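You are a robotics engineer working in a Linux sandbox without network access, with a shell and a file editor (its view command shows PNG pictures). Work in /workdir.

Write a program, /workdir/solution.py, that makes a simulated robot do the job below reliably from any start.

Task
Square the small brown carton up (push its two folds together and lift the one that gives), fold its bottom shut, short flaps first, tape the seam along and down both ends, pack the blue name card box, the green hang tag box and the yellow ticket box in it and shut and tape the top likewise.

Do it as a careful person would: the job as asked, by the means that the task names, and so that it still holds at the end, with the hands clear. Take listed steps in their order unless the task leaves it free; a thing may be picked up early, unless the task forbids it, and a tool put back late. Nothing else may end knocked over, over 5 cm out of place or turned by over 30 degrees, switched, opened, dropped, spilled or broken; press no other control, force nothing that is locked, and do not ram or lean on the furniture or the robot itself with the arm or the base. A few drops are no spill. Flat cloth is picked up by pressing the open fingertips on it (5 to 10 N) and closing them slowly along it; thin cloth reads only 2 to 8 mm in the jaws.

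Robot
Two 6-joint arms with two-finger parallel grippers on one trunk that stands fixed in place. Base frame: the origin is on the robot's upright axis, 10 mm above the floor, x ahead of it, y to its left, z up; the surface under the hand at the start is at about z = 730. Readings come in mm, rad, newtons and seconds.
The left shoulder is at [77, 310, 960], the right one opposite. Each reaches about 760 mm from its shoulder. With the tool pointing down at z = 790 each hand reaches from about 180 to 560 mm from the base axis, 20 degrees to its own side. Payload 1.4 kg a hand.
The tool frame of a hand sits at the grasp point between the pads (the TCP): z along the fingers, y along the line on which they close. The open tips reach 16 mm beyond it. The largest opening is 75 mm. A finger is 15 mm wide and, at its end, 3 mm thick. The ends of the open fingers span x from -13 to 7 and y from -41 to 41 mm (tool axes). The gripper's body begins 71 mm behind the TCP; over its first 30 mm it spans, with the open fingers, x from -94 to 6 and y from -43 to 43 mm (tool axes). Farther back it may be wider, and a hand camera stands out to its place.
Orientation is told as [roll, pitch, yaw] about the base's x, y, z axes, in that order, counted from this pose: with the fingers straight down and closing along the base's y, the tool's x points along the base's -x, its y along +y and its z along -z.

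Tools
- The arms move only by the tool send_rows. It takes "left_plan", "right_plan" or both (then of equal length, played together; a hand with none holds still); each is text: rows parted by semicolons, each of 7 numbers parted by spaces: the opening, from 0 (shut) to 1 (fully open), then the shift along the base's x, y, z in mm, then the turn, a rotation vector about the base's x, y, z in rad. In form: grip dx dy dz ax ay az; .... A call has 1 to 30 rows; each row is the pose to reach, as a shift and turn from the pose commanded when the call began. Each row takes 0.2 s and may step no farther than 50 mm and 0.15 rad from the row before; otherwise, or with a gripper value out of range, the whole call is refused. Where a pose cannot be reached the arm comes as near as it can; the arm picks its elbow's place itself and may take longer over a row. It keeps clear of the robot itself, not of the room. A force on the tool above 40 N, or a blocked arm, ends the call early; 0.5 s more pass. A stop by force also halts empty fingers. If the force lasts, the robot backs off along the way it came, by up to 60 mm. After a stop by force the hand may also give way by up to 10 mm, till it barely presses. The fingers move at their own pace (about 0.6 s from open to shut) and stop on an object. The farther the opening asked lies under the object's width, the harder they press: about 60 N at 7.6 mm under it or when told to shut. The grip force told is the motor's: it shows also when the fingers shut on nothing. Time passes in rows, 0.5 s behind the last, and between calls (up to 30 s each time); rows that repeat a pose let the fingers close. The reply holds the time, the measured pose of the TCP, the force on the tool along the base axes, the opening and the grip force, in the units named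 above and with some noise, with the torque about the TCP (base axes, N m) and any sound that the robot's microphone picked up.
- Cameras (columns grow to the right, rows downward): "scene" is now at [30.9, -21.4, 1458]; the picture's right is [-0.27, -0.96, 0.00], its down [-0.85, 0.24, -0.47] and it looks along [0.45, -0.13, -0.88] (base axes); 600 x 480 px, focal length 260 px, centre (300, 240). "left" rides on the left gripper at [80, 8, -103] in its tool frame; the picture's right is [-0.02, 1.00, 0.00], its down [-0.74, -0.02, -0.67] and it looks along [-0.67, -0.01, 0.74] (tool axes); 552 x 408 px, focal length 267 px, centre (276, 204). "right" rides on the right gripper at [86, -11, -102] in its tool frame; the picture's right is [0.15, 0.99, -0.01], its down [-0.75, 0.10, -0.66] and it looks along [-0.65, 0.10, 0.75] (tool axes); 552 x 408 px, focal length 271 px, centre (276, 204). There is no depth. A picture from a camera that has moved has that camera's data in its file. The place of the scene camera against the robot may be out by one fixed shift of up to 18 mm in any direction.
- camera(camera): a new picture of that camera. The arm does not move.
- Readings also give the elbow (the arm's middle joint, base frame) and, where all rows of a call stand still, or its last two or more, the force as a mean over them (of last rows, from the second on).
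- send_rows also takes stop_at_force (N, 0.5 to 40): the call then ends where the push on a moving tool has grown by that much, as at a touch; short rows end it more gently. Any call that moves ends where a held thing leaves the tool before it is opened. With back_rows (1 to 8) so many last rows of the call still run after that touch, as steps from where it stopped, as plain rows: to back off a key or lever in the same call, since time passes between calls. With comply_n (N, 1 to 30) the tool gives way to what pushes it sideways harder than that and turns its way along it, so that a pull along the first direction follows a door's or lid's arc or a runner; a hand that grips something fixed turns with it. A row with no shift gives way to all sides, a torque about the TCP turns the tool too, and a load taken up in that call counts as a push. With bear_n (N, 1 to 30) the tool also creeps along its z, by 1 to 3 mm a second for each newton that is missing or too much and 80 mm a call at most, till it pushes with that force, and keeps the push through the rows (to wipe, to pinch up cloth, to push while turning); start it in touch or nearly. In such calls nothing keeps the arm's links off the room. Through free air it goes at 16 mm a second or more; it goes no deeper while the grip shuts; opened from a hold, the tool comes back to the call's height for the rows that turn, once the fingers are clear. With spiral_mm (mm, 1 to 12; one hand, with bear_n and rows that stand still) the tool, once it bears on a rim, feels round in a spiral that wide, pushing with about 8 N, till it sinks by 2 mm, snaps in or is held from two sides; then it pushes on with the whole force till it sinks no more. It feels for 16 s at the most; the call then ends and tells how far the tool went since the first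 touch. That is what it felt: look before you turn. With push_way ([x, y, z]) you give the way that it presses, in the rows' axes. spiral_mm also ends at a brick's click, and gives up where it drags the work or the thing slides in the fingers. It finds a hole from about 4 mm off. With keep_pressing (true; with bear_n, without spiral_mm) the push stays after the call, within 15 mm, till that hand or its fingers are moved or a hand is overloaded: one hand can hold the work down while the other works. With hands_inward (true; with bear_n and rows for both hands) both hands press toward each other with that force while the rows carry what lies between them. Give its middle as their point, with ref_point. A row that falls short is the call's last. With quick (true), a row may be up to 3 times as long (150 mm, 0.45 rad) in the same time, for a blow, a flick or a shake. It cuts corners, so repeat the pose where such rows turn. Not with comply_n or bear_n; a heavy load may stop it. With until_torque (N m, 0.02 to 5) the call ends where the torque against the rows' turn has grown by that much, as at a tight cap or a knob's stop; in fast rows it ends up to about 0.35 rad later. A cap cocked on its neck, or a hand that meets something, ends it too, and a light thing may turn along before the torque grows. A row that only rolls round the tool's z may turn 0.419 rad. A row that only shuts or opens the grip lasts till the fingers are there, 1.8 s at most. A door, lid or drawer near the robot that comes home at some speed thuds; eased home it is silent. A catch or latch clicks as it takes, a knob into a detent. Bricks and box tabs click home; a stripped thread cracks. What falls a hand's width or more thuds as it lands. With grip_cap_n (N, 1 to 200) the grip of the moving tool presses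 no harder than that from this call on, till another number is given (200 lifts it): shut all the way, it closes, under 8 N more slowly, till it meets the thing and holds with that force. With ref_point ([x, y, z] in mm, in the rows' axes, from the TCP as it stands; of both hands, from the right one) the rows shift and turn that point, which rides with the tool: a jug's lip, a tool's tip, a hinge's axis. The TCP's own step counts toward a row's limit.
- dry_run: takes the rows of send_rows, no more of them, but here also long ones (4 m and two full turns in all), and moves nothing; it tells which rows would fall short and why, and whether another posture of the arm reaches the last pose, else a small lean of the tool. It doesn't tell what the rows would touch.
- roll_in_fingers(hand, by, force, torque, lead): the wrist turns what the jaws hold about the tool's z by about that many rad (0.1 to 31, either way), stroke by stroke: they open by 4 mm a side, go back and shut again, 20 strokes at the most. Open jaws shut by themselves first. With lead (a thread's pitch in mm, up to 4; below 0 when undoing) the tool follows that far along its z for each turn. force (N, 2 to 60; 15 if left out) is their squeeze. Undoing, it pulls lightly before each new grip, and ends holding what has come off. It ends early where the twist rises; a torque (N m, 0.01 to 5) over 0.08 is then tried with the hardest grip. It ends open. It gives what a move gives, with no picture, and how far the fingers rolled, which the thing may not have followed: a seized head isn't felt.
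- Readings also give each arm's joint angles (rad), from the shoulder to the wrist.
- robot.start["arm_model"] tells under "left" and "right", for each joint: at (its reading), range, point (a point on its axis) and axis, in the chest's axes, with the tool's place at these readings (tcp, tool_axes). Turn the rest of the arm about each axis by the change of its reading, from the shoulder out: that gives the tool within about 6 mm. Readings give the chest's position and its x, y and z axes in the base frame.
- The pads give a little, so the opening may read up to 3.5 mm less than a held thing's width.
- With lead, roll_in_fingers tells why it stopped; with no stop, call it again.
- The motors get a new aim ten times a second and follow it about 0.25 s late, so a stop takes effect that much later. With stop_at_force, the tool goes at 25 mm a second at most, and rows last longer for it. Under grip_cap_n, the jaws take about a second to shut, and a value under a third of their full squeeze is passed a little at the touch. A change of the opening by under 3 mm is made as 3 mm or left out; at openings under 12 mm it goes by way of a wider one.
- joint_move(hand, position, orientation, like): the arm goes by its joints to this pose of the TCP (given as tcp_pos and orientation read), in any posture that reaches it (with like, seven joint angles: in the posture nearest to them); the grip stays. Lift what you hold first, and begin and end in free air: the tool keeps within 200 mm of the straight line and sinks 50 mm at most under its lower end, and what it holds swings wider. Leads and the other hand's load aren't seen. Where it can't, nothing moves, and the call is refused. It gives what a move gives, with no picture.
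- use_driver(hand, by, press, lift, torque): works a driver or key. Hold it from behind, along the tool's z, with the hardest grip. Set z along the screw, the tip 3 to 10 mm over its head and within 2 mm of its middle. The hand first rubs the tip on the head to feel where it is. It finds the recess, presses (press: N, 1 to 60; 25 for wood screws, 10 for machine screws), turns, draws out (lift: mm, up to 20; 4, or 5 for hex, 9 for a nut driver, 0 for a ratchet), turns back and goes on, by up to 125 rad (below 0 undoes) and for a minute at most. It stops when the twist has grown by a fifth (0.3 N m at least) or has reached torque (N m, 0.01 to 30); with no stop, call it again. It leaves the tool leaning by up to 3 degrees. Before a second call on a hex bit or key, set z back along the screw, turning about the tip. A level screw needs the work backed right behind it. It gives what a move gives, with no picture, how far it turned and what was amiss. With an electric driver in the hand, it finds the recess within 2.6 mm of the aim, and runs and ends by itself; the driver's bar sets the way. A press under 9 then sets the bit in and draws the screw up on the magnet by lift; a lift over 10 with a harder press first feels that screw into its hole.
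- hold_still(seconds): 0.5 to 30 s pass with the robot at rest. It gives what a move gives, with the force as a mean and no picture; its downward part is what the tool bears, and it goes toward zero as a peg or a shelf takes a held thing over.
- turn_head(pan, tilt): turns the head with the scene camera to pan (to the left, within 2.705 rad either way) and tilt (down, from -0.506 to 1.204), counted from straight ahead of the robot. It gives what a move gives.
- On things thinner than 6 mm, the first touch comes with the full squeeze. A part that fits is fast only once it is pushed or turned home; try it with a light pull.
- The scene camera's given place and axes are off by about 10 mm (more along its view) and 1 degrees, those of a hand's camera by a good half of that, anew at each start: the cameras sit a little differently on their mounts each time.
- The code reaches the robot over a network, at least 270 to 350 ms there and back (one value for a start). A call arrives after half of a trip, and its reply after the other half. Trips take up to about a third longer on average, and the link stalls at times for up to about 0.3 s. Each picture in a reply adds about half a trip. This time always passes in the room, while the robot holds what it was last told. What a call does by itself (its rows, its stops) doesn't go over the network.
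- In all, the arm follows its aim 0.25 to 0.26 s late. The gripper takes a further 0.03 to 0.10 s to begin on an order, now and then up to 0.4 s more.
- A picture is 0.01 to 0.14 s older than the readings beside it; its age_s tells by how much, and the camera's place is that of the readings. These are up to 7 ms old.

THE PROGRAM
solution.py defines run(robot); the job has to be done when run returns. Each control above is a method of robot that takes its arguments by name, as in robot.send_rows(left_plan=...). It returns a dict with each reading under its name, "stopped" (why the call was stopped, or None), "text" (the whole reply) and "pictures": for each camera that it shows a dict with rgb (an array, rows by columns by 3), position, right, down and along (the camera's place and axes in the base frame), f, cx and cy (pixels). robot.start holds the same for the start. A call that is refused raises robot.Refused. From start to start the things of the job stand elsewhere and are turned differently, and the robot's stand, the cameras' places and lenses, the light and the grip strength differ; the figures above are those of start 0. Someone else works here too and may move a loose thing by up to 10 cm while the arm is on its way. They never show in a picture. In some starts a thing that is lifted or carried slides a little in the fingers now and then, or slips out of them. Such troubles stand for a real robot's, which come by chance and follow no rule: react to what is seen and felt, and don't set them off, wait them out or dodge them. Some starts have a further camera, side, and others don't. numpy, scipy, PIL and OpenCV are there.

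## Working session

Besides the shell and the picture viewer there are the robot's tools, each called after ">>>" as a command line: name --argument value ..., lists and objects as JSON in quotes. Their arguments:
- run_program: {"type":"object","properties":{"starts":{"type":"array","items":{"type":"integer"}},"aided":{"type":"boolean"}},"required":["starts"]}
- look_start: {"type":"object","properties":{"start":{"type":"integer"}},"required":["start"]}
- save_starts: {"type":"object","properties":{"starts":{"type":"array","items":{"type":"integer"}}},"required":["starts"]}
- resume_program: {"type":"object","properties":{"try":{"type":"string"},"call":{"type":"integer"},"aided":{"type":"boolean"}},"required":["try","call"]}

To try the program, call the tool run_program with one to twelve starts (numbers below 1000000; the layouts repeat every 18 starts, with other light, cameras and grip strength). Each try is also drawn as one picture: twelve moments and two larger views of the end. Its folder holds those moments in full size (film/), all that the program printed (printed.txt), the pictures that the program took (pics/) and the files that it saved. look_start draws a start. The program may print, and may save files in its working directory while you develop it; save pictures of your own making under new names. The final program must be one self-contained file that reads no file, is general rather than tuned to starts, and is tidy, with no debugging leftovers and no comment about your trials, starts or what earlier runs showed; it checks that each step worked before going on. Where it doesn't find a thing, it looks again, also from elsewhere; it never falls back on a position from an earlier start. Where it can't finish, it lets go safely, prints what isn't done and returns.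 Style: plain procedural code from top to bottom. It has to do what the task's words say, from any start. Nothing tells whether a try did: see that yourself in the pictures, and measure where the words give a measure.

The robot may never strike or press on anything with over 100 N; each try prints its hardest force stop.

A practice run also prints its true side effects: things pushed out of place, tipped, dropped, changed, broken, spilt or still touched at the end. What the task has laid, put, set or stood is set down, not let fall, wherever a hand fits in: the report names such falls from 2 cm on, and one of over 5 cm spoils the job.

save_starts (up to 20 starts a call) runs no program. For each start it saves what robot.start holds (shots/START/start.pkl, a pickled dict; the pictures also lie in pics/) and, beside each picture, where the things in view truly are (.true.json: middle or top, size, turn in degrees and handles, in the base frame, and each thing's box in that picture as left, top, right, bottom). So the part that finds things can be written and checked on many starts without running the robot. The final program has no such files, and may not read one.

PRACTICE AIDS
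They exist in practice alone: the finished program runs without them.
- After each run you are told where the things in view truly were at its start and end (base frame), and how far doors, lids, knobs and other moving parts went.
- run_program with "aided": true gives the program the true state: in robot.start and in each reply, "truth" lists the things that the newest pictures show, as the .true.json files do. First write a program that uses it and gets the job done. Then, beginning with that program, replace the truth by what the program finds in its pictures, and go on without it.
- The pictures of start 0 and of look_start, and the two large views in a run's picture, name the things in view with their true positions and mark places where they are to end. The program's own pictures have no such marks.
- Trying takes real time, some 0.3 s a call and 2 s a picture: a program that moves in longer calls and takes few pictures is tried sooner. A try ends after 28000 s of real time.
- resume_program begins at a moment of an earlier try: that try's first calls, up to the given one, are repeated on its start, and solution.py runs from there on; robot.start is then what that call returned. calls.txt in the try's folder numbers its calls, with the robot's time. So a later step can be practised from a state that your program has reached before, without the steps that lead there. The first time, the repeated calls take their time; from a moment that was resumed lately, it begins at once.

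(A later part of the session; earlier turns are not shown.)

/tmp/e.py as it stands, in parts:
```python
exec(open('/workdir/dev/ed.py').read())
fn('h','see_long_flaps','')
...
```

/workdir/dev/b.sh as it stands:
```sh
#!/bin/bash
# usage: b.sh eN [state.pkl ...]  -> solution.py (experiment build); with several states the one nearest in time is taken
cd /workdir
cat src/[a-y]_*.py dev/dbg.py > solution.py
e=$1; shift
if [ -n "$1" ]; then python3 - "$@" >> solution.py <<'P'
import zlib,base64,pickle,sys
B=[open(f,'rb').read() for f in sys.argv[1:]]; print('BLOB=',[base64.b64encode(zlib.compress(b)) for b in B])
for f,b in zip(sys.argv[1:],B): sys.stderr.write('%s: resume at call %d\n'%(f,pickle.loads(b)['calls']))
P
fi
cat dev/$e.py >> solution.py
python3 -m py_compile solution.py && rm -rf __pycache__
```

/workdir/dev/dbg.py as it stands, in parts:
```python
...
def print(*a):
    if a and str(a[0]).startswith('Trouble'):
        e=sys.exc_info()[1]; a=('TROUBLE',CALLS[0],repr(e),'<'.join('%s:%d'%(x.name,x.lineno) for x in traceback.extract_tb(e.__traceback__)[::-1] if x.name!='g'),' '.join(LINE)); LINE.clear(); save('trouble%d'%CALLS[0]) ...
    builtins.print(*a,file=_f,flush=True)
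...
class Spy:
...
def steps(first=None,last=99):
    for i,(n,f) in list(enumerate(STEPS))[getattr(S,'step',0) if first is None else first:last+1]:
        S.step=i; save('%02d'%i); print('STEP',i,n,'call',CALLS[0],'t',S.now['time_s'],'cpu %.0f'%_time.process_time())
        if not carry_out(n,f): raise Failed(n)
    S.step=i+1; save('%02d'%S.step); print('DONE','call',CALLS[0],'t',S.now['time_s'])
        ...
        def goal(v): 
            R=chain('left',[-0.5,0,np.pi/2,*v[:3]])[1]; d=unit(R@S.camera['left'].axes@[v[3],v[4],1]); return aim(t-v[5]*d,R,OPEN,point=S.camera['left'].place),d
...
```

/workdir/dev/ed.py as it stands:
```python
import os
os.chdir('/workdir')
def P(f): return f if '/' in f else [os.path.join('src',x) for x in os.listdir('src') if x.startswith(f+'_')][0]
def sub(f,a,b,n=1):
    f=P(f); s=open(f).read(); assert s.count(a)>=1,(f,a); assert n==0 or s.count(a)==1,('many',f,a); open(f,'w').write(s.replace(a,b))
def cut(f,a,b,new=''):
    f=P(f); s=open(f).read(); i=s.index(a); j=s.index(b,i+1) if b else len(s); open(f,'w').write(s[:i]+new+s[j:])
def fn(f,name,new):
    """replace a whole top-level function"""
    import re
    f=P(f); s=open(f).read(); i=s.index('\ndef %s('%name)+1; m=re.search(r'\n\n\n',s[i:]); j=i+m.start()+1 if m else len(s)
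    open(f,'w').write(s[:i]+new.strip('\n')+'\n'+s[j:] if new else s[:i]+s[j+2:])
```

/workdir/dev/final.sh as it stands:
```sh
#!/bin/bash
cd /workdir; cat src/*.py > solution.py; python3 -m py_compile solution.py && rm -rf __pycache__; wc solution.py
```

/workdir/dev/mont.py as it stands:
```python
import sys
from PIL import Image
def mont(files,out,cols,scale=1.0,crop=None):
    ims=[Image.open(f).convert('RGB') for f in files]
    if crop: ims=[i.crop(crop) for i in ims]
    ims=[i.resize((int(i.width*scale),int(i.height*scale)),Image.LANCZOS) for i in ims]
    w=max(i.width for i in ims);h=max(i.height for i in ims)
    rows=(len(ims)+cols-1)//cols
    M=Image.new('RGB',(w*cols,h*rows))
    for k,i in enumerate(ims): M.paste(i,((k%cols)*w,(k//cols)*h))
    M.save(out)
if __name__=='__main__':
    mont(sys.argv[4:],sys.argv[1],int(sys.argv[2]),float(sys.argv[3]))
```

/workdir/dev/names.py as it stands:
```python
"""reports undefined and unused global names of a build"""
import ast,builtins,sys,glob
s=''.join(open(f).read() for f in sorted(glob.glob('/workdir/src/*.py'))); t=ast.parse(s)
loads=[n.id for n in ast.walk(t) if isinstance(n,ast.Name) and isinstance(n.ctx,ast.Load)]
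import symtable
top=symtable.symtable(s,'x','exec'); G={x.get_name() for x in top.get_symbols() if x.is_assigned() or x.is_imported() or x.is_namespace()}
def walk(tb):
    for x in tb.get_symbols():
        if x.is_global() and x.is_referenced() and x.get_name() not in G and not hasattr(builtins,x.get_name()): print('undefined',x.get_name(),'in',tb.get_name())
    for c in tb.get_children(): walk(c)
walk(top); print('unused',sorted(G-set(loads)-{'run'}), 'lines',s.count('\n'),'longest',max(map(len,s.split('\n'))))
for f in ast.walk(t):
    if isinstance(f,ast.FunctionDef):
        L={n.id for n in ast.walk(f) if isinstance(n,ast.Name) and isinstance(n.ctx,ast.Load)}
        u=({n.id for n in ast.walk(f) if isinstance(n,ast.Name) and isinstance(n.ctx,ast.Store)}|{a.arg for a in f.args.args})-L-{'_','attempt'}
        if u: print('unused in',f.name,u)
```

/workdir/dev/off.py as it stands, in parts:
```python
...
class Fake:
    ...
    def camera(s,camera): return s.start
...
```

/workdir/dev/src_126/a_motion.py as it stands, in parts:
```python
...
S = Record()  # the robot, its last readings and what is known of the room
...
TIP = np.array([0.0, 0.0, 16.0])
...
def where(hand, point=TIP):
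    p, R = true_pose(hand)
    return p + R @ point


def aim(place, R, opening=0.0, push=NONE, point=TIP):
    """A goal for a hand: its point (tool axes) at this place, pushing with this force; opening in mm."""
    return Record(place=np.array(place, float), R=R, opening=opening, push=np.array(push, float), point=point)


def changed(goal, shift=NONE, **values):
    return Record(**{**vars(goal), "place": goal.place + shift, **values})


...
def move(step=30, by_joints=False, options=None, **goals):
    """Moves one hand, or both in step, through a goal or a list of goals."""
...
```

```bash
cd /workdir; dev/final.sh; for s in 188 191 206 209; do echo "== $s"; grep -E "NOTE|RELAX|Trouble|TROUBLE|FAIL|DONE|DRAG|INSIDE|TAPED" runs/127_start$s/out.txt | cut -c1-330; done
```

```text
  2640  16055 122710 solution.py
== 188
NOTE 288 cut_tape<tape_near_end ['heard: snap']
TAPED 1.00
INSIDE blue name card box True
INSIDE green hang tag box True
INSIDE yellow ticket box True
NOTE 544 roll<up_far_end ['heard: snap, rip']
NOTE 597 cut_tape<tape_near_end ['heard: snap']
NOTE 599 tape_seam<shut_and_tape ['right hand out of reach, : row 11 (row 11: the arm would meet the other arm; short by 3.0 mm and 0.0 rad)'] [83 -27 151 -30 -27 -32]
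RELAX 607 right travel<set_down
TAPED 1.00
DONE call 636 t 1654.5
== 191
DRAG 77 yellow ticket box [648 66] [578 348]
DRAG 84 yellow ticket box [681 170] [578 348]
DRAG 92 yellow ticket box [711 277] [578 348]
DRAG 102 yellow ticket box [632 354] [578 348]
TROUBLE 153 Failed('the carton has been moved') check_carton:1370<come_astride:1866<push_short_flaps:1912<fold_short_flaps:1926<carry_out:2621 
NOTE 339 cut_tape<tape_near_end ['heard: snap']
NOTE 344 carry_gun<shut_and_tape ['stopped in row 26 (right hand): the held thing left the tool; '] [26 13 108 46 1 -85]
TAPED 1.00
NOTE 373 travel<set_down ['stopped in row 7 (right hand): the held thing left the tool; '] [4 15 119 41 -13 85]
INSIDE blue name card box True
INSIDE green hang tag box True
INSIDE yellow ticket box True
NOTE 640 roll<up_far_end ['heard: snap, rip']
NOTE 690 cut_tape<tape_near_end ['heard: snap']
TAPED 1.00
DONE call 733 t 1944.3
== 206
NOTE 55 take_up<take_box ['stopped in row 5 (left hand): the held thing left the tool; '] [4 9 142 34 -9 -62]
NOTE 124 raise_fold<square_up ['stopped in row 1 (left hand): the force on the tool passed its limit at 40 N ; '] [-22 53 93 20 -40 -17] [-17 39 111 42 55 -11]
NOTE 364 cut_tape<tape_near_end ['heard: snap']
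NOTE 370 carry_gun<shut_and_tape ['stopped in row 3 (right hand): the held thing left the tool; '] [10 28 111 44 -15 -92]
TAPED 1.00
INSIDE blue name card box True
INSIDE green hang tag box True
INSIDE yellow ticket box True
NOTE 647 settle<roll ['heard: snap, rip']
NOTE 704 cut_tape<tape_near_end ['heard: snap']
NOTE 706 tape_seam<shut_and_tape ['right hand out of reach, : row 11 (row 11: the arm would meet the other arm; short by 10.0 mm and 0.017 rad)'] [82 -22 146 -31 -26 -33]
RELAX 713 right travel<set_down
TAPED 1.00
DONE call 745 t 1831.3
== 209
DRAG 77 yellow ticket box [644 67] [566 360]
DRAG 84 yellow ticket box [674 167] [578 360]
DRAG 93 yellow ticket box [707 273] [578 360]
DRAG 101 yellow ticket box [657 362] [578 360]
NOTE 357 cut_tape<tape_near_end ['heard: snap']
TAPED 1.00
INSIDE blue name card box True
INSIDE green hang tag box True
INSIDE yellow ticket box True
NOTE 628 settle<roll ['heard: snap, rip']
NOTE 684 cut_tape<tape_near_end ['heard: snap']
TAPED 1.00
NOTE 714 take_up<pick_gun ['stopped in row 7 (right hand): the held thing left the tool; '] [-41 44 72 53 8 -65]
DONE call 733 t 1941.3
```

```bash
cd /workdir; cat src/f_square.py; sed -n '86,131p' runs/126_start188/calls.txt | awk '{printf "%s:%s%s ", $1,$2,substr($4,1,1)}'; echo; sed -n '159,198p' runs/126_start191/calls.txt | awk '{printf "%s:%s%s ", $1,$2,substr($4,1,1)}'; echo; grep -n -B3 -A14 "STEP 3" runs/127_start206/out.txt | cut -c1-260
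```

```text
# ---------------------------------------------------------------- squaring the carton up

def leaning(inward, tilt, pitch=0):
    """Fingers that close along a level direction and lean that way by tilt, and away from the robot by pitch."""
    ahead = cross(Z, inward) * np.sign(-inward[1])
    down = np.sin(pitch * DEG) * ahead - np.cos(pitch * DEG) * Z
    return tool_axes(np.sin(tilt * DEG) * inward + np.cos(tilt * DEG) * down, -ahead)


def floor_area(place, yaw, x0, x1, y0, y1):
    R = turn(yaw * Z)
    return block(np.r_[place[:2], S.table + 30] + R @ [(x0 + x1) / 2, (y0 + y1) / 2, 0], R, [x1 - x0, y1 - y0, 60])


def rim(solid):
    """Points round a solid's foot."""
    loop = corners(solid)[[0, 2, 6, 4, 0]] + 10 * Z
    return np.vstack([np.linspace(a, b, 10) for a, b in zip(loop, loop[1:])])


def room_round(solid):
    points = rim(solid)
    return min(distances(points, part).min() for part in S.things["leaflet"] + S.things["tape gun"])


def choose_work_place():
    """Where the carton is to stand: on the table, facing the robot, in reach of both arms and clear of all else."""
    def cost(place):
        yaw = bearing(place) - np.pi / 2
        room = [inland(rim(floor_area(place, yaw, -115, 115, -75, 75))).min() - 25, inland(place) - 100,
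                room_round(floor_area(place, yaw, -115, 255, -116, 116)) - 30,
                room_round(floor_area(place, yaw, 250, 340, -30, 100)) - 15]
        return np.linalg.norm((place - [420, -70, 0]) * [1, 0.6, 0]) - 5 * np.minimum(room, 0).sum()

    place = min((np.array([x, y, 0.0]) for x in range(380, 531, 10) for y in range(-120, 41, 10)), key=cost)
    S.work = Record(place=place, yaw=bearing(place) - np.pi / 2)


def sliding_way(carton):
    """The flat carton's poses on its way to the work place."""
    end = S.work.place + WIDTH / 2 * heading(S.work.yaw)
    swing = wrap(S.work.yaw - carton.yaw)
    shifts = sorted((np.array([x, y, 0.0]) for x in range(-120, 61, 15) for y in range(-60, 151, 15)), key=np.linalg.norm)
    way = []
    for part in np.linspace(0, 1, 2 + int(abs(swing) / (12 * DEG)))[1:-1]:
        place, yaw = carton.place + part * (end - carton.place), carton.yaw + part * swing
        free = (shift for shift in shifts if room_round(floor_area(place + shift, yaw, -182, 182, -116, 116)) > 25)
        way.append((place + next(free, NONE), yaw))
    return way + [(end, carton.yaw + swing)]


def make_room():
    choose_work_place()
    S.folding = Record(place=np.array([418.0, 20, 0]), yaw=-np.pi / 2)
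    S.taping = [choose_taping_place(height) for height in SEAM_HEIGHT]
    lasting = [floor_area(spot.place, 0, -135, 135, -135, 140) for spot in (S.folding, *S.taping)]
    S.zone = [*lasting, floor_area(S.work.place, S.work.yaw, -275, 300, -140, 140),
              *(floor_area(place, yaw, -195, 195, -130, 130) for place, yaw in sliding_way(S.carton))]
    clear_boxes()
    S.zone = lasting


def slide_flat_carton():
    """Slides the flat carton to the work place under two fingertips."""
    for attempt in range(9):
        carton = locate_carton([S.carton])
        way = [(carton.place, carton.yaw)] + sliding_way(carton)[:5]
        if len(way) == 2 and np.linalg.norm(way[1][0] - carton.place) < 18 and abs(way[1][1] - carton.yaw) < 6 * DEG:
            return
        swing = way[-1][1] - carton.yaw
        paths = {}
        for hand in HANDS:
            spots = np.array([place + (S.table + 9) * Z - SIDE[hand] * 92 * heading(S.work.yaw + yaw - carton.yaw - swing / 2)
                              for place, yaw in way])
            drags = [NONE] + [3 * unit(step + 1e-6) for step in np.diff(spots, axis=0)]
            paths[hand] = easiest(hand, ([aim(spot, leaning(SIDE[hand] * heading(S.work.yaw), 20, pitch), push=drag - 5 * Z)
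                                          for spot, drag in zip(spots, drags)] for pitch in (0, 15, -15, 30, 45)), "carton")
        travel(**{hand: changed(path[0], 50 * Z, push=NONE) for hand, path in paths.items()})
        check_carton()
        move(10, **{hand: [changed(path[0], push=NONE), path[0]] for hand, path in paths.items()})
        move(7, **{hand: path[1:] for hand, path in paths.items()})
        move(12, **{hand: [changed(path[-1], up * Z, push=NONE) for up in (0, 50)] for hand, path in paths.items()})
    raise Failed("the flat carton does not slide to the work place")


def fold_gives(carton, hinge, angle):
    """Tells whether the carton has opened as its fold was lifted by this angle, or has only tilted up as a whole."""
    view, u = look("scene"), heading(carton.yaw)
    opened = carton_with(carton, shear=angle, place=hinge - (LENGTH - WIDTH * np.cos(angle)) / 2 * u)
    tilted = carton_with(opened, shear=FLAT, stance=turn(-angle * WIDTH / (LENGTH + WIDTH) * Y) @ LYING)
    return refit_carton([view], opened, leeway(0.03))[1] > refit_carton([view], tilted)[1]


def raise_fold(carton, height, most):
    """The left fingertips stop the left fold; the right ones push the other toward it, lift it and take it over."""
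    u, start = heading(carton.yaw), carton.shear / DEG
    hinge = carton.place + (LENGTH - WIDTH * np.cos(carton.shear)) / 2 * u + S.table * Z
    lower_finger = TIP + [0, -12, 0]

    def fold(angle):
        return hinge + (WIDTH + 1) * (np.cos(angle * DEG) * u + np.sin(angle * DEG) * Z) + (height - 5) * Z

    def pusher(angle, pitch):
        return aim(fold(angle), leaning(-u, np.interp(angle, [0, 45, 90, 130], [38, 48, 42, 36]), pitch), 24,
                   point=lower_finger)

    pitch = max((0, 8, 16, 24), key=lambda p: min(0.15, reach_margin("right", [pusher(a, p) for a in (0, 45, 90, 135)])))
    stop = easiest("left", ([aim(hinge - (LENGTH + 14) * u, leaning(u, 38, p))] for p in (0, 8, 16, 24)), "carton")[0]
    ready = changed(pusher(start, pitch), 16 * u)
    travel(left=changed(stop, 40 * Z - 10 * u), right=changed(ready, 35 * Z + 10 * u))
    check_carton()
    move(8, left=changed(stop, 8 * Z), right=changed(ready, 4 * Z))
    settle(*HANDS, within=2)
    move(4, left=[changed(stop, -2 * Z), changed(stop, -2 * Z, push=-8 * Z)])
    stop = changed(stop, place=where("left"))
    if start < 5:
        down = changed(ready, -(height + 2) * Z)
        move(4, right=[down, changed(down, push=-3 * Z)])
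        hinge[2] = where("right", lower_finger)[2]
        ready = changed(pusher(start, pitch), 16 * u)
    move(4, right=ready)
    settle("right", within=1.2)
    hinge += u * ((stop.place - hinge) @ u + LENGTH + 4)
    move(3, right=changed(pusher(start, pitch), -8 * u))

    def squeeze(angle, force, down=0):
        line = unit(fold(angle) - stop.place)
        return changed(stop, push=force * line * [1, 1, 0] - 8 * Z), changed(pusher(angle, pitch), push=-force * line - down * Z)

    def go(*stages):
        left, right = zip(*(squeeze(*stage) for stage in stages))
        return move(5, left=list(left), right=list(right))

    def arc(*angles):
        return go(*((angle, min(most, np.interp(angle, [6, 12, 25, 40, 55, 70, 85], [25, 21, 15, 10, 7, 5, 4])),
                     np.interp(angle, [60, 85], [0, 5])) for angle in angles))

    def on_both_folds(angle):
        return np.linalg.norm(fold(angle) - stop.place) - np.linalg.norm(where("right", lower_finger) - where("left")) < 24

    begun = start >= 5 or (go((2, 8), (4.5, 16), (6, most - 2), (7.5, most)) and on_both_folds(7.5) and arc(10, 15, 19)
                           and on_both_folds(19) and fold_gives(carton, hinge, 19 * DEG))
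    if begun and arc(*(angle for angle in (19, 25, 40, 55, 70, 85) if angle > min(start, 80))):
        move(10, left=[stop, changed(stop, 15 * Z - 20 * u), changed(stop, 120 * Z - 120 * u)])
        move(7, right=[squeeze(a, 1, 6)[1] for a in range(95, 136, 10)])
        move(7, right=[squeeze(a, 0, down)[1] for a, down in ((115, 3), (100, 1), (88, 0))]
             + [changed(pusher(88, pitch), 40 * u + 30 * Z)])
    else:
        wide = aim(where("right", lower_finger), S.arm["right"].goal.R, 64, point=TIP - 32 * Y)
        clear = ready.place + 25 * u + 8 * Z
        move(8, left=[stop, stop], right=[wide, changed(wide, place=clear)])
        back_off(*HANDS)
    return hinge - LENGTH / 2 * u


def square_up():
    for height, most in ((6.5, 25), (8.5, 22), (5, 25), (7.5, 20), (10, 26), (6, 23)):
        carton = S.carton
        front = raise_fold(carton, height, most) * [1, 1, 0]
        guesses = [carton_with(carton, shear=shear, place=front + WIDTH / 2 * np.cos(shear) * heading(carton.yaw))
                   for shear in np.array([88, 2, 20, 40, 60, 110]) * DEG]
        keep_carton(guesses[0])
        shear = locate_carton(guesses, shear=0.2).shear / DEG
        if 74 < shear < 110:
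            return
        if shear < 10:
            slide_flat_carton()
    raise Failed("the carton does not stay square")
86:242.8s 87:243.1c 88:245.2s 89:246.3s 90:247.4s 91:248.4s 92:250.6s 93:252.9s 94:254.6s 95:255.7s 96:256.8s 97:257.8s 98:261.1s 99:265.2s 100:266.6s 101:268.7s 102:273.4s 103:277.3s 104:277.7c 105:279.7c 106:285.8s 107:289.0s 108:289.3c 109:292.0s 110:294.1s 111:296.5s 112:301.8s 113:305.0s 114:305.4c 115:310.0s 116:313.5s 117:313.8c 118:315.9s 119:316.9s 120:318.1s 121:320.4s 122:322.5s 123:324.1s 124:325.2s 125:326.2s 126:327.3s 127:330.6s 128:334.5s 129:337.1s 130:337.5c 131:344.7s 
159:466.7s 160:467.2c 161:469.3s 162:470.4s 163:471.5s 164:472.6s 165:474.9s 166:477.0s 167:478.7s 168:479.8s 169:480.9s 170:482.0s 171:485.3s 172:489.4s 173:492.4s 174:492.7c 175:497.6s 176:499.8s 177:504.3s 178:508.1s 179:508.5c 180:510.5c 181:515.4s 182:518.9s 183:519.2c 184:521.4s 185:522.6s 186:523.7s 187:524.8s 188:527.1s 189:529.3s 190:531.1s 191:532.2s 192:533.3s 193:534.4s 194:537.8s 195:541.8s 196:544.5s 197:544.9c 198:552.1s 
17-STEP 2 laying the flat carton ready call 98 t 256.6 cpu 37
18-SEE 99 LYING [386 -175] yaw -82 sh 2 0.77  | C[371 -106 740] y-82 t0 sh=2
19-SEE 108 LYING [396 -145] yaw -101 sh 2 0.81  | C[405 -76 740] y-101 t0 sh=2
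20:STEP 3 squaring the carton up call 108 t 285.3 cpu 38
21-RAISE_FOLD 108
22-NOTE 124 raise_fold<square_up ['stopped in row 1 (left hand): the force on the tool passed its limit at 40 N ; '] [-22 53 93 20 -40 -17] [-17 39 111 42 55 -11]
23-SEE 128 LYING [390 -172] yaw -98 sh 2 0.69  | C[395 -103 740] y-99 t0 sh=2
24-SEE 129 LYING [389 -171] yaw -99 sh 2 0.78  | C[395 -103 740] y-99 t0 sh=2
25-SEE 138 LYING [388 -136] yaw -98 sh 2 0.74  | C[394 -67 740] y-99 t0 sh=2
26-RAISE_FOLD 138
27-GIVES 151 True 0.71 0.37 span 345.5 z [-0 54] C[395 -51 740] y-98 t0 sh=21
28-SEE 159 LYING [397 -78] yaw -98 sh 81 0.58  | C[392 -66 740] y-98 t0
29-STEP 4 standing it bottom up call 159 t 420.3 cpu 42
30-CARRY_CARTON 159
31-LIMIT 161 travel<carry_carton right [75 61 -1 20 54 54]
32-LIMIT 163 settle<carry_carton right [75 77 -1 36 54 54]
33-LIMIT 164 settle<carry_carton right [75 77 -1 36 54 54]
34-LIMIT 165 settle<carry_carton right [75 77 -1 36 54 54]
```

```bash
cd /workdir; cat > solution.py <<'E'
def run(robot):
    print(robot.start["text"][:1200])
    for name in ("scene", "left", "right"):
        robot.camera(camera=name)
E
python3 -m py_compile solution.py && rm -rf __pycache__ && echo built
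```

```text
built
```

>>> resume_program --try "126_start188" --call 100

```text
start 188: the program ran to its end; ended at 268 s after 3 calls; force stops 1, the hardest at 56 N; side effects: small carton left is still touched; small carton right is still touched; picture: runs/128_start188/film.png
truly, at the start (base frame, mm): small brown carton middle [371.0, -106.0, 740.0], turned -82.0 degrees; blue name card box middle [249.0, 232.0, 756.0], turned -115.0 degrees; small brown carton inside top [332.0, -112.0, 811.0], turned -82.0 degrees; green hang tag box middle [436.0, 98.0, 756.0], turned 95.0 degrees; yellow ticket box middle [438.0, 277.0, 756.0], turned 11.0 degrees; small brown carton left bottom flap middle [288.0, -77.0, 746.0], turned to 0.0 degrees (shut 90.0, open 0.0); small brown carton left wall middle [365.0, -66.0, 746.0], turned to 2.0 degrees (shut 90.0, open 0.0); small brown carton front bottom flap middle [290.0, -118.0, 740.0], turned to 0.0 degrees (shut 90.0, open 0.0); small brown carton left top flap middle [442.0, -55.0, 746.0], turned to 0.0 degrees (shut 90.0, open 0.0); small brown carton front top flap middle [451.0, -94.0, 740.0], turned to 0.0 degrees (shut 90.0, open 0.0); small brown carton back bottom flap middle [310.0, -256.0, 749.0], turned to 0.0 degrees (shut 90.0, open 0.0); small brown carton back wall middle [391.0, -244.0, 749.0], turned to 178.0 degrees (shut 90.0, open 0.0); small brown carton back top flap middle [471.0, -233.0, 749.0], turned to 0.0 degrees (shut 90.0, open 0.0); leaflet middle [681.0, -78.0, 871.0], turned -79.0 degrees
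truly, at the end (base frame, mm): small brown carton middle [393.0, -94.0, 760.0], turned -100.0 degrees; blue name card box middle [321.0, 356.0, 756.0], turned -167.0 degrees; small brown carton inside top [356.0, -74.0, 831.0], turned -100.0 degrees; green hang tag box middle [585.0, 223.0, 756.0], turned 172.0 degrees; yellow ticket box middle [438.0, 277.0, 756.0], turned 11.0 degrees; small brown carton right wall middle [363.0, -268.0, 798.0], turned to 3.6 degrees (shut 90.0, open 0.0); small brown carton back wall middle [370.0, -227.0, 799.0], turned to 176.4 degrees (shut 90.0, open 0.0); small brown carton right bottom flap middle [287.0, -255.0, 798.0], turned to -0.0 degrees (shut 90.0, open 0.0); small brown carton left wall middle [400.0, -54.0, 761.0], turned to 3.6 degrees (shut 90.0, open 0.0); small brown carton back bottom flap middle [290.0, -213.0, 799.0], turned to 0.0 degrees (shut 90.0, open 0.0); small brown carton back top flap middle [450.0, -241.0, 799.0], turned to 0.0 degrees (shut 90.0, open 0.0); small brown carton left bottom flap middle [324.0, -41.0, 761.0], turned to 0.0 degrees (shut 90.0, open 0.0); small brown carton left top flap middle [477.0, -67.0, 761.0], turned to 0.0 degrees (shut 90.0, open 0.0); small brown carton front bottom flap middle [313.0, -80.0, 760.0], turned to -0.0 degrees (shut 90.0, open 0.0); small brown carton front top flap middle [473.0, -108.0, 760.0], turned to 0.3 degrees (shut 90.0, open 0.0); red tape gun middle [468.0, -506.0, 767.0], turned 16.0 degrees
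truly, parts that move: small brown carton left bottom flap turns from 90 (shut) to 0 (open) degrees: 0 at the start, 0 to 0 on the way, 0 at the end; small brown carton left wall turns from 90 (shut) to 0 (open) degrees: 2 at the start, 2 to 3.6 on the way, 3.6 at the end; small brown carton front bottom flap turns from 90 (shut) to 0 (open) degrees: 0 at the start, 0 to 0 on the way, -0 at the end; small brown carton left top flap turns from 90 (shut) to 0 (open) degrees: 0 at the start, 0 to 0 on the way, 0 at the end; small brown carton front top flap turns from 90 (shut) to 0 (open) degrees: 0 at the start, 0 to 0.3 on the way, 0.3 at the end; small brown carton back bottom flap turns from 90 (shut) to 0 (open) degrees: 0 at the start, 0 to 0 on the way, 0 at the end; small brown carton back wall turns from 90 (shut) to 0 (open) degrees: 178 at the start, 176.4 to 178 on the way, 176.4 at the end; small brown carton back top flap turns from 90 (shut) to 0 (open) degrees: 0 at the start, 0 to 0 on the way, 0 at the end
time_s: 266.6
left_tcp_pos: [410.0, 20.3, 754.5]
left_orientation: [-0.712, 0.007, -0.216]
left_force: [0.0, 1.1, 0.7]
left_moment: [0.05, 0.0, -0.04]
left_width: 0.0
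left_grasp_force: 0.1
left_joint angles: [0.414, 0.997, 0.0, 1.456, 0.531, 0.874, 0.258]
left_elbow: [281.0, 203.0, 1104.1]
right_tcp_pos: [358.9, -262.0, 803.7]
right_orientation: [0.883, 0.077, -0.162]
right_force: [0.3, -0.3, 0.3]
right_moment: [-0.03, 0.01, 0.0]
right_width: 63.6
right_grasp_force: 0.1
right_joint angles: [-0.288, 0.693, 0.0, 1.944, 0.728, 0.705, -0.192]
right_elbow: [241.1, -353.1, 1162.9]
left joints allow a turn about the tool's z of: [2.443, -1.745]
right joints allow a turn about the tool's z of: [2.269, -1.92]
chest position: [-0.2, -0.0, 960.0]
chest axes: [[1.0, 0.0, 0.0], [0.0, 1.0, 0.0], [0.0, 0.0, 1.0]]
head pan, tilt: [-0.148, 1.051]
stops so far: 1, the hardest at 56 N
stopped in row 2 (left hand): the force on the tool passed its limit at 56 N (the readings are from after the stop); the commanded pose is now the measured one
```

```bash
cd /workdir; dev/final.sh; cmp solution.py runs/126_start188/solution.py && echo "same as run 126"; ls runs/128_start188/pics; python3 dev/mont.py dev/m1.png 3 0.9 runs/128_start188/pics/*[1-9]_*.png
```

```text
  2640  16055 122710 solution.py
same as run 126
129_scene.json
129_scene.png
130_left.json
130_left.png
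131_right.json
131_right.png
```

View /workdir/dev/m1.png

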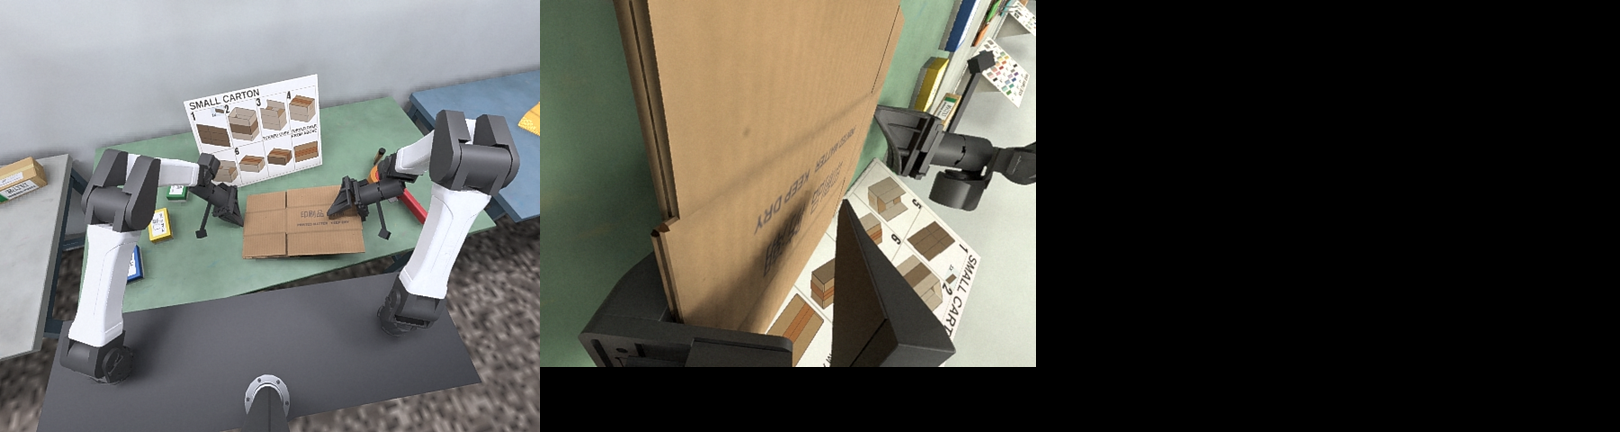

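```bash
cd /workdir; python3 - <<'E'
exec(open('/workdir/dev/ed.py').read())
sub('f','''        wide = aim(where("right", lower_finger), S.arm["right"].goal.R, 64, point=TIP - 32 * Y)
        clear = ready.place + 25 * u + 8 * Z
        move(8, left=[stop, stop], right=[wide, changed(wide, place=clear)])
''','''        eased = aim(where("right", lower_finger), S.arm["right"].goal.R, ready.opening, point=lower_finger)
        wide = changed(eased, opening=64, point=TIP - 32 * Y)
        move(8, left=[stop] * 4, right=[eased, eased, wide, changed(wide, place=ready.place + 25 * u + 8 * Z)])
''')
E
ls runs/127_start206; cat > dev/esq.py <<'E'
def main(robot): steps(3,3)
E
grep -n "def steps" -A16 dev/dbg.py | cut -c1-220; grep -n "def run" -A14 dev/dbg.py | cut -c1-220; dev/b.sh esq runs/127_start206/state_02.pkl
```

```text
calls.txt
ends_384.png
ends_727.png
film
film.png
out.txt
pics
printed.txt
see_099_c.png
see_108_c.png
see_128_c.png
see_129_c.png
see_138_c.png
see_159_c.png
see_174_c.png
see_197_c.png
see_207_c.png
see_217_c.png
see_227_c.png
see_244_c.png
see_377_c.png
see_403_c.png
see_415_c.png
see_427_c.png
see_555_c.png
see_568_c.png
see_578_c.png
see_591_c.png
see_609_c.png
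see_720_c.png
solution.py
state_00.pkl
state_01.pkl
state_02.pkl
state_03.pkl
state_04.pkl
state_05.pkl
state_06.pkl
state_07.pkl
state_08.pkl
state_09.pkl
state_10.pkl
state_11.pkl
state_12.pkl
state_13.pkl
state_14.pkl
state_15.pkl
state_16.pkl
state_17.pkl
state_gun15.pkl
state_gun16.pkl
state_gun7.pkl
state_held15.pkl
state_held7.pkl
73:def steps(first=None,last=99):
74-    for i,(n,f) in list(enumerate(STEPS))[getattr(S,'step',0) if first is None else first:last+1]:
75-        S.step=i; save('%02d'%i); print('STEP',i,n,'call',CALLS[0],'t',S.now['time_s'],'cpu %.0f'%_time.process_time())
76-        if not carry_out(n,f): raise Failed(n)
77-    S.step=i+1; save('%02d'%S.step); print('DONE','call',CALLS[0],'t',S.now['time_s'])
78-def run(robot):
79-    import traceback
80-    robot=Spy(robot); _s=robot.send_rows
81-    def send_rows(**k): o=_s(**k); S.last_text=o['text']; return o
82-    robot.send_rows=send_rows
83-    try:
84-        if 'BLOB' in globals(): restore(robot,BLOB)
85-        else: wake(robot); learn_cameras(); expect_room()
86-        main(robot)
87-    except Exception as e:
88-        print('FAILED',CALLS[0],repr(e),'<'.join('%s:%d'%(x.name,x.lineno) for x in traceback.extract_tb(e.__traceback__)[::-1] if x.name!='g')); save('crash')
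89-        for c in ('scene','left','right'): pic(c)
78:def run(robot):
79-    import traceback
80-    robot=Spy(robot); _s=robot.send_rows
81-    def send_rows(**k): o=_s(**k); S.last_text=o['text']; return o
82-    robot.send_rows=send_rows
83-    try:
84-        if 'BLOB' in globals(): restore(robot,BLOB)
85-        else: wake(robot); learn_cameras(); expect_room()
86-        main(robot)
87-    except Exception as e:
88-        print('FAILED',CALLS[0],repr(e),'<'.join('%s:%d'%(x.name,x.lineno) for x in traceback.extract_tb(e.__traceback__)[::-1] if x.name!='g')); save('crash')
89-        for c in ('scene','left','right'): pic(c)
90-        angles('crash '+' '.join(LINE))
91-_easiest=easiest
92-def easiest(hand,plans,*t):runs/127_start206/state_02.pkl: resume at call 98
```

```bash
cd /workdir; grep -n -A4 "eased = " src/f_square.py; dev/b.sh esq runs/127_start206/state_03.pkl && tail -1 solution.py
```

```text
150:        eased = aim(where("right", lower_finger), S.arm["right"].goal.R, ready.opening, point=lower_finger)
151-        wide = changed(eased, opening=64, point=TIP - 32 * Y)
152-        move(8, left=[stop] * 4, right=[eased, eased, wide, changed(wide, place=ready.place + 25 * u + 8 * Z)])
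153-        back_off(*HANDS)
154-    return hinge - LENGTH / 2 * u
def main(robot): steps(3,3)runs/127_start206/state_03.pkl: resume at call 108
```

>>> resume_program --try "127_start206" --call 108 --aided true

```text
start 206: the program ran to its end; ended at 406 s after 46 calls; force stops 0; side effects: none; picture: runs/129_start206/film.png
truly, at the start (base frame, mm): small brown carton middle [371.0, -106.0, 740.0], turned -82.0 degrees; blue name card box middle [249.0, 232.0, 756.0], turned -115.0 degrees; small brown carton inside top [332.0, -112.0, 811.0], turned -82.0 degrees; green hang tag box middle [436.0, 98.0, 756.0], turned 95.0 degrees; yellow ticket box middle [439.0, 277.0, 756.0], turned 11.0 degrees; small brown carton left bottom flap middle [288.0, -77.0, 746.0], turned to 0.0 degrees (shut 90.0, open 0.0); small brown carton front bottom flap middle [290.0, -118.0, 740.0], turned to 0.0 degrees (shut 90.0, open 0.0); small brown carton left wall middle [365.0, -66.0, 746.0], turned to 2.0 degrees (shut 90.0, open 0.0); small brown carton back bottom flap middle [310.0, -256.0, 749.0], turned to 0.0 degrees (shut 90.0, open 0.0); small brown carton left top flap middle [442.0, -55.0, 746.0], turned to 0.0 degrees (shut 90.0, open 0.0); small brown carton front top flap middle [451.0, -94.0, 740.0], turned to 0.0 degrees (shut 90.0, open 0.0); small brown carton back wall middle [391.0, -244.0, 749.0], turned to 178.0 degrees (shut 90.0, open 0.0); small brown carton back top flap middle [471.0, -233.0, 749.0], turned to 0.0 degrees (shut 90.0, open 0.0)
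truly, at the end (base frame, mm): small brown carton middle [400.0, -83.0, 740.0], turned -98.0 degrees; blue name card box middle [320.0, 356.0, 756.0], turned -167.0 degrees; small brown carton inside top [360.0, -78.0, 811.0], turned -98.0 degrees; green hang tag box middle [583.0, 225.0, 756.0], turned 172.0 degrees; yellow ticket box middle [439.0, 277.0, 756.0], turned 11.0 degrees; red tape gun middle [467.0, -507.0, 767.0], turned 16.0 degrees; small brown carton right bottom flap middle [306.0, -193.0, 811.0], turned to -0.1 degrees (shut 90.0, open 0.0); small brown carton right top flap middle [459.0, -215.0, 811.0], turned to 0.3 degrees (shut 90.0, open 0.0); small brown carton back bottom flap middle [316.0, -91.0, 882.0], turned to 0.1 degrees (shut 90.0, open 0.0); small brown carton back wall middle [397.0, -103.0, 882.0], turned to 98.1 degrees (shut 90.0, open 0.0)
truly, parts that move: small brown carton left bottom flap turns from 90 (shut) to 0 (open) degrees: 0 at the start, 0 to 0 on the way, 0 at the end; small brown carton front bottom flap turns from 90 (shut) to 0 (open) degrees: 0 at the start, 0 to 0 on the way, 0 at the end; small brown carton left wall turns from 90 (shut) to 0 (open) degrees: 2 at the start, 2 to 135 on the way, 81.9 at the end; small brown carton back bottom flap turns from 90 (shut) to 0 (open) degrees: 0 at the start, 0 to 0.1 on the way, 0.1 at the end; small brown carton left top flap turns from 90 (shut) to 0 (open) degrees: 0 at the start, -0.4 to 0 on the way, -0.4 at the end; small brown carton front top flap turns from 90 (shut) to 0 (open) degrees: 0 at the start, 0 to 0.8 on the way, 0.8 at the end; small brown carton back wall turns from 90 (shut) to 0 (open) degrees: 178 at the start, 45 to 178 on the way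, 98.1 at the end; small brown carton back top flap turns from 90 (shut) to 0 (open) degrees: 0 at the start, 0 to 0.1 on the way, 0.1 at the end
```

```bash
cd /workdir; dev/final.sh; python3 dev/names.py; cut -c1-240 runs/129_start206/out.txt; diff solution.py runs/126_start188/solution.py
```

```text
  2640  16060 122774 solution.py
unused [] lines 2640 longest 136
STEP 3 squaring the carton up call 108 t 285.3 cpu 0
RAISE_FOLD 108
SEE 128 LYING [396 -144] yaw -99 sh 2 0.75  | C[402 -75 740] y-99 t0 sh=2
SEE 129 LYING [396 -144] yaw -99 sh 2 0.71  | C[402 -75 740] y-99 t0 sh=2
RAISE_FOLD 129
GIVES 146 True 0.75 0.39 span 345.3 z [-0 52] C[403 -61 740] y-99 t0 sh=20
SEE 154 LYING [405 -93] yaw -98 sh 82 0.64  | C[400 -83 740] y-98 t0 sh=82
DONE call 154 t 405.7
1688,1690c1688,1690
<         eased = aim(where("right", lower_finger), S.arm["right"].goal.R, ready.opening, point=lower_finger)
<         wide = changed(eased, opening=64, point=TIP - 32 * Y)
<         move(8, left=[stop] * 4, right=[eased, eased, wide, changed(wide, place=ready.place + 25 * u + 8 * Z)])
---
>         wide = aim(where("right", lower_finger), S.arm["right"].goal.R, 64, point=TIP - 32 * Y)
>         clear = ready.place + 25 * u + 8 * Z
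>         move(8, left=[stop, stop], right=[wide, changed(wide, place=clear)])
```

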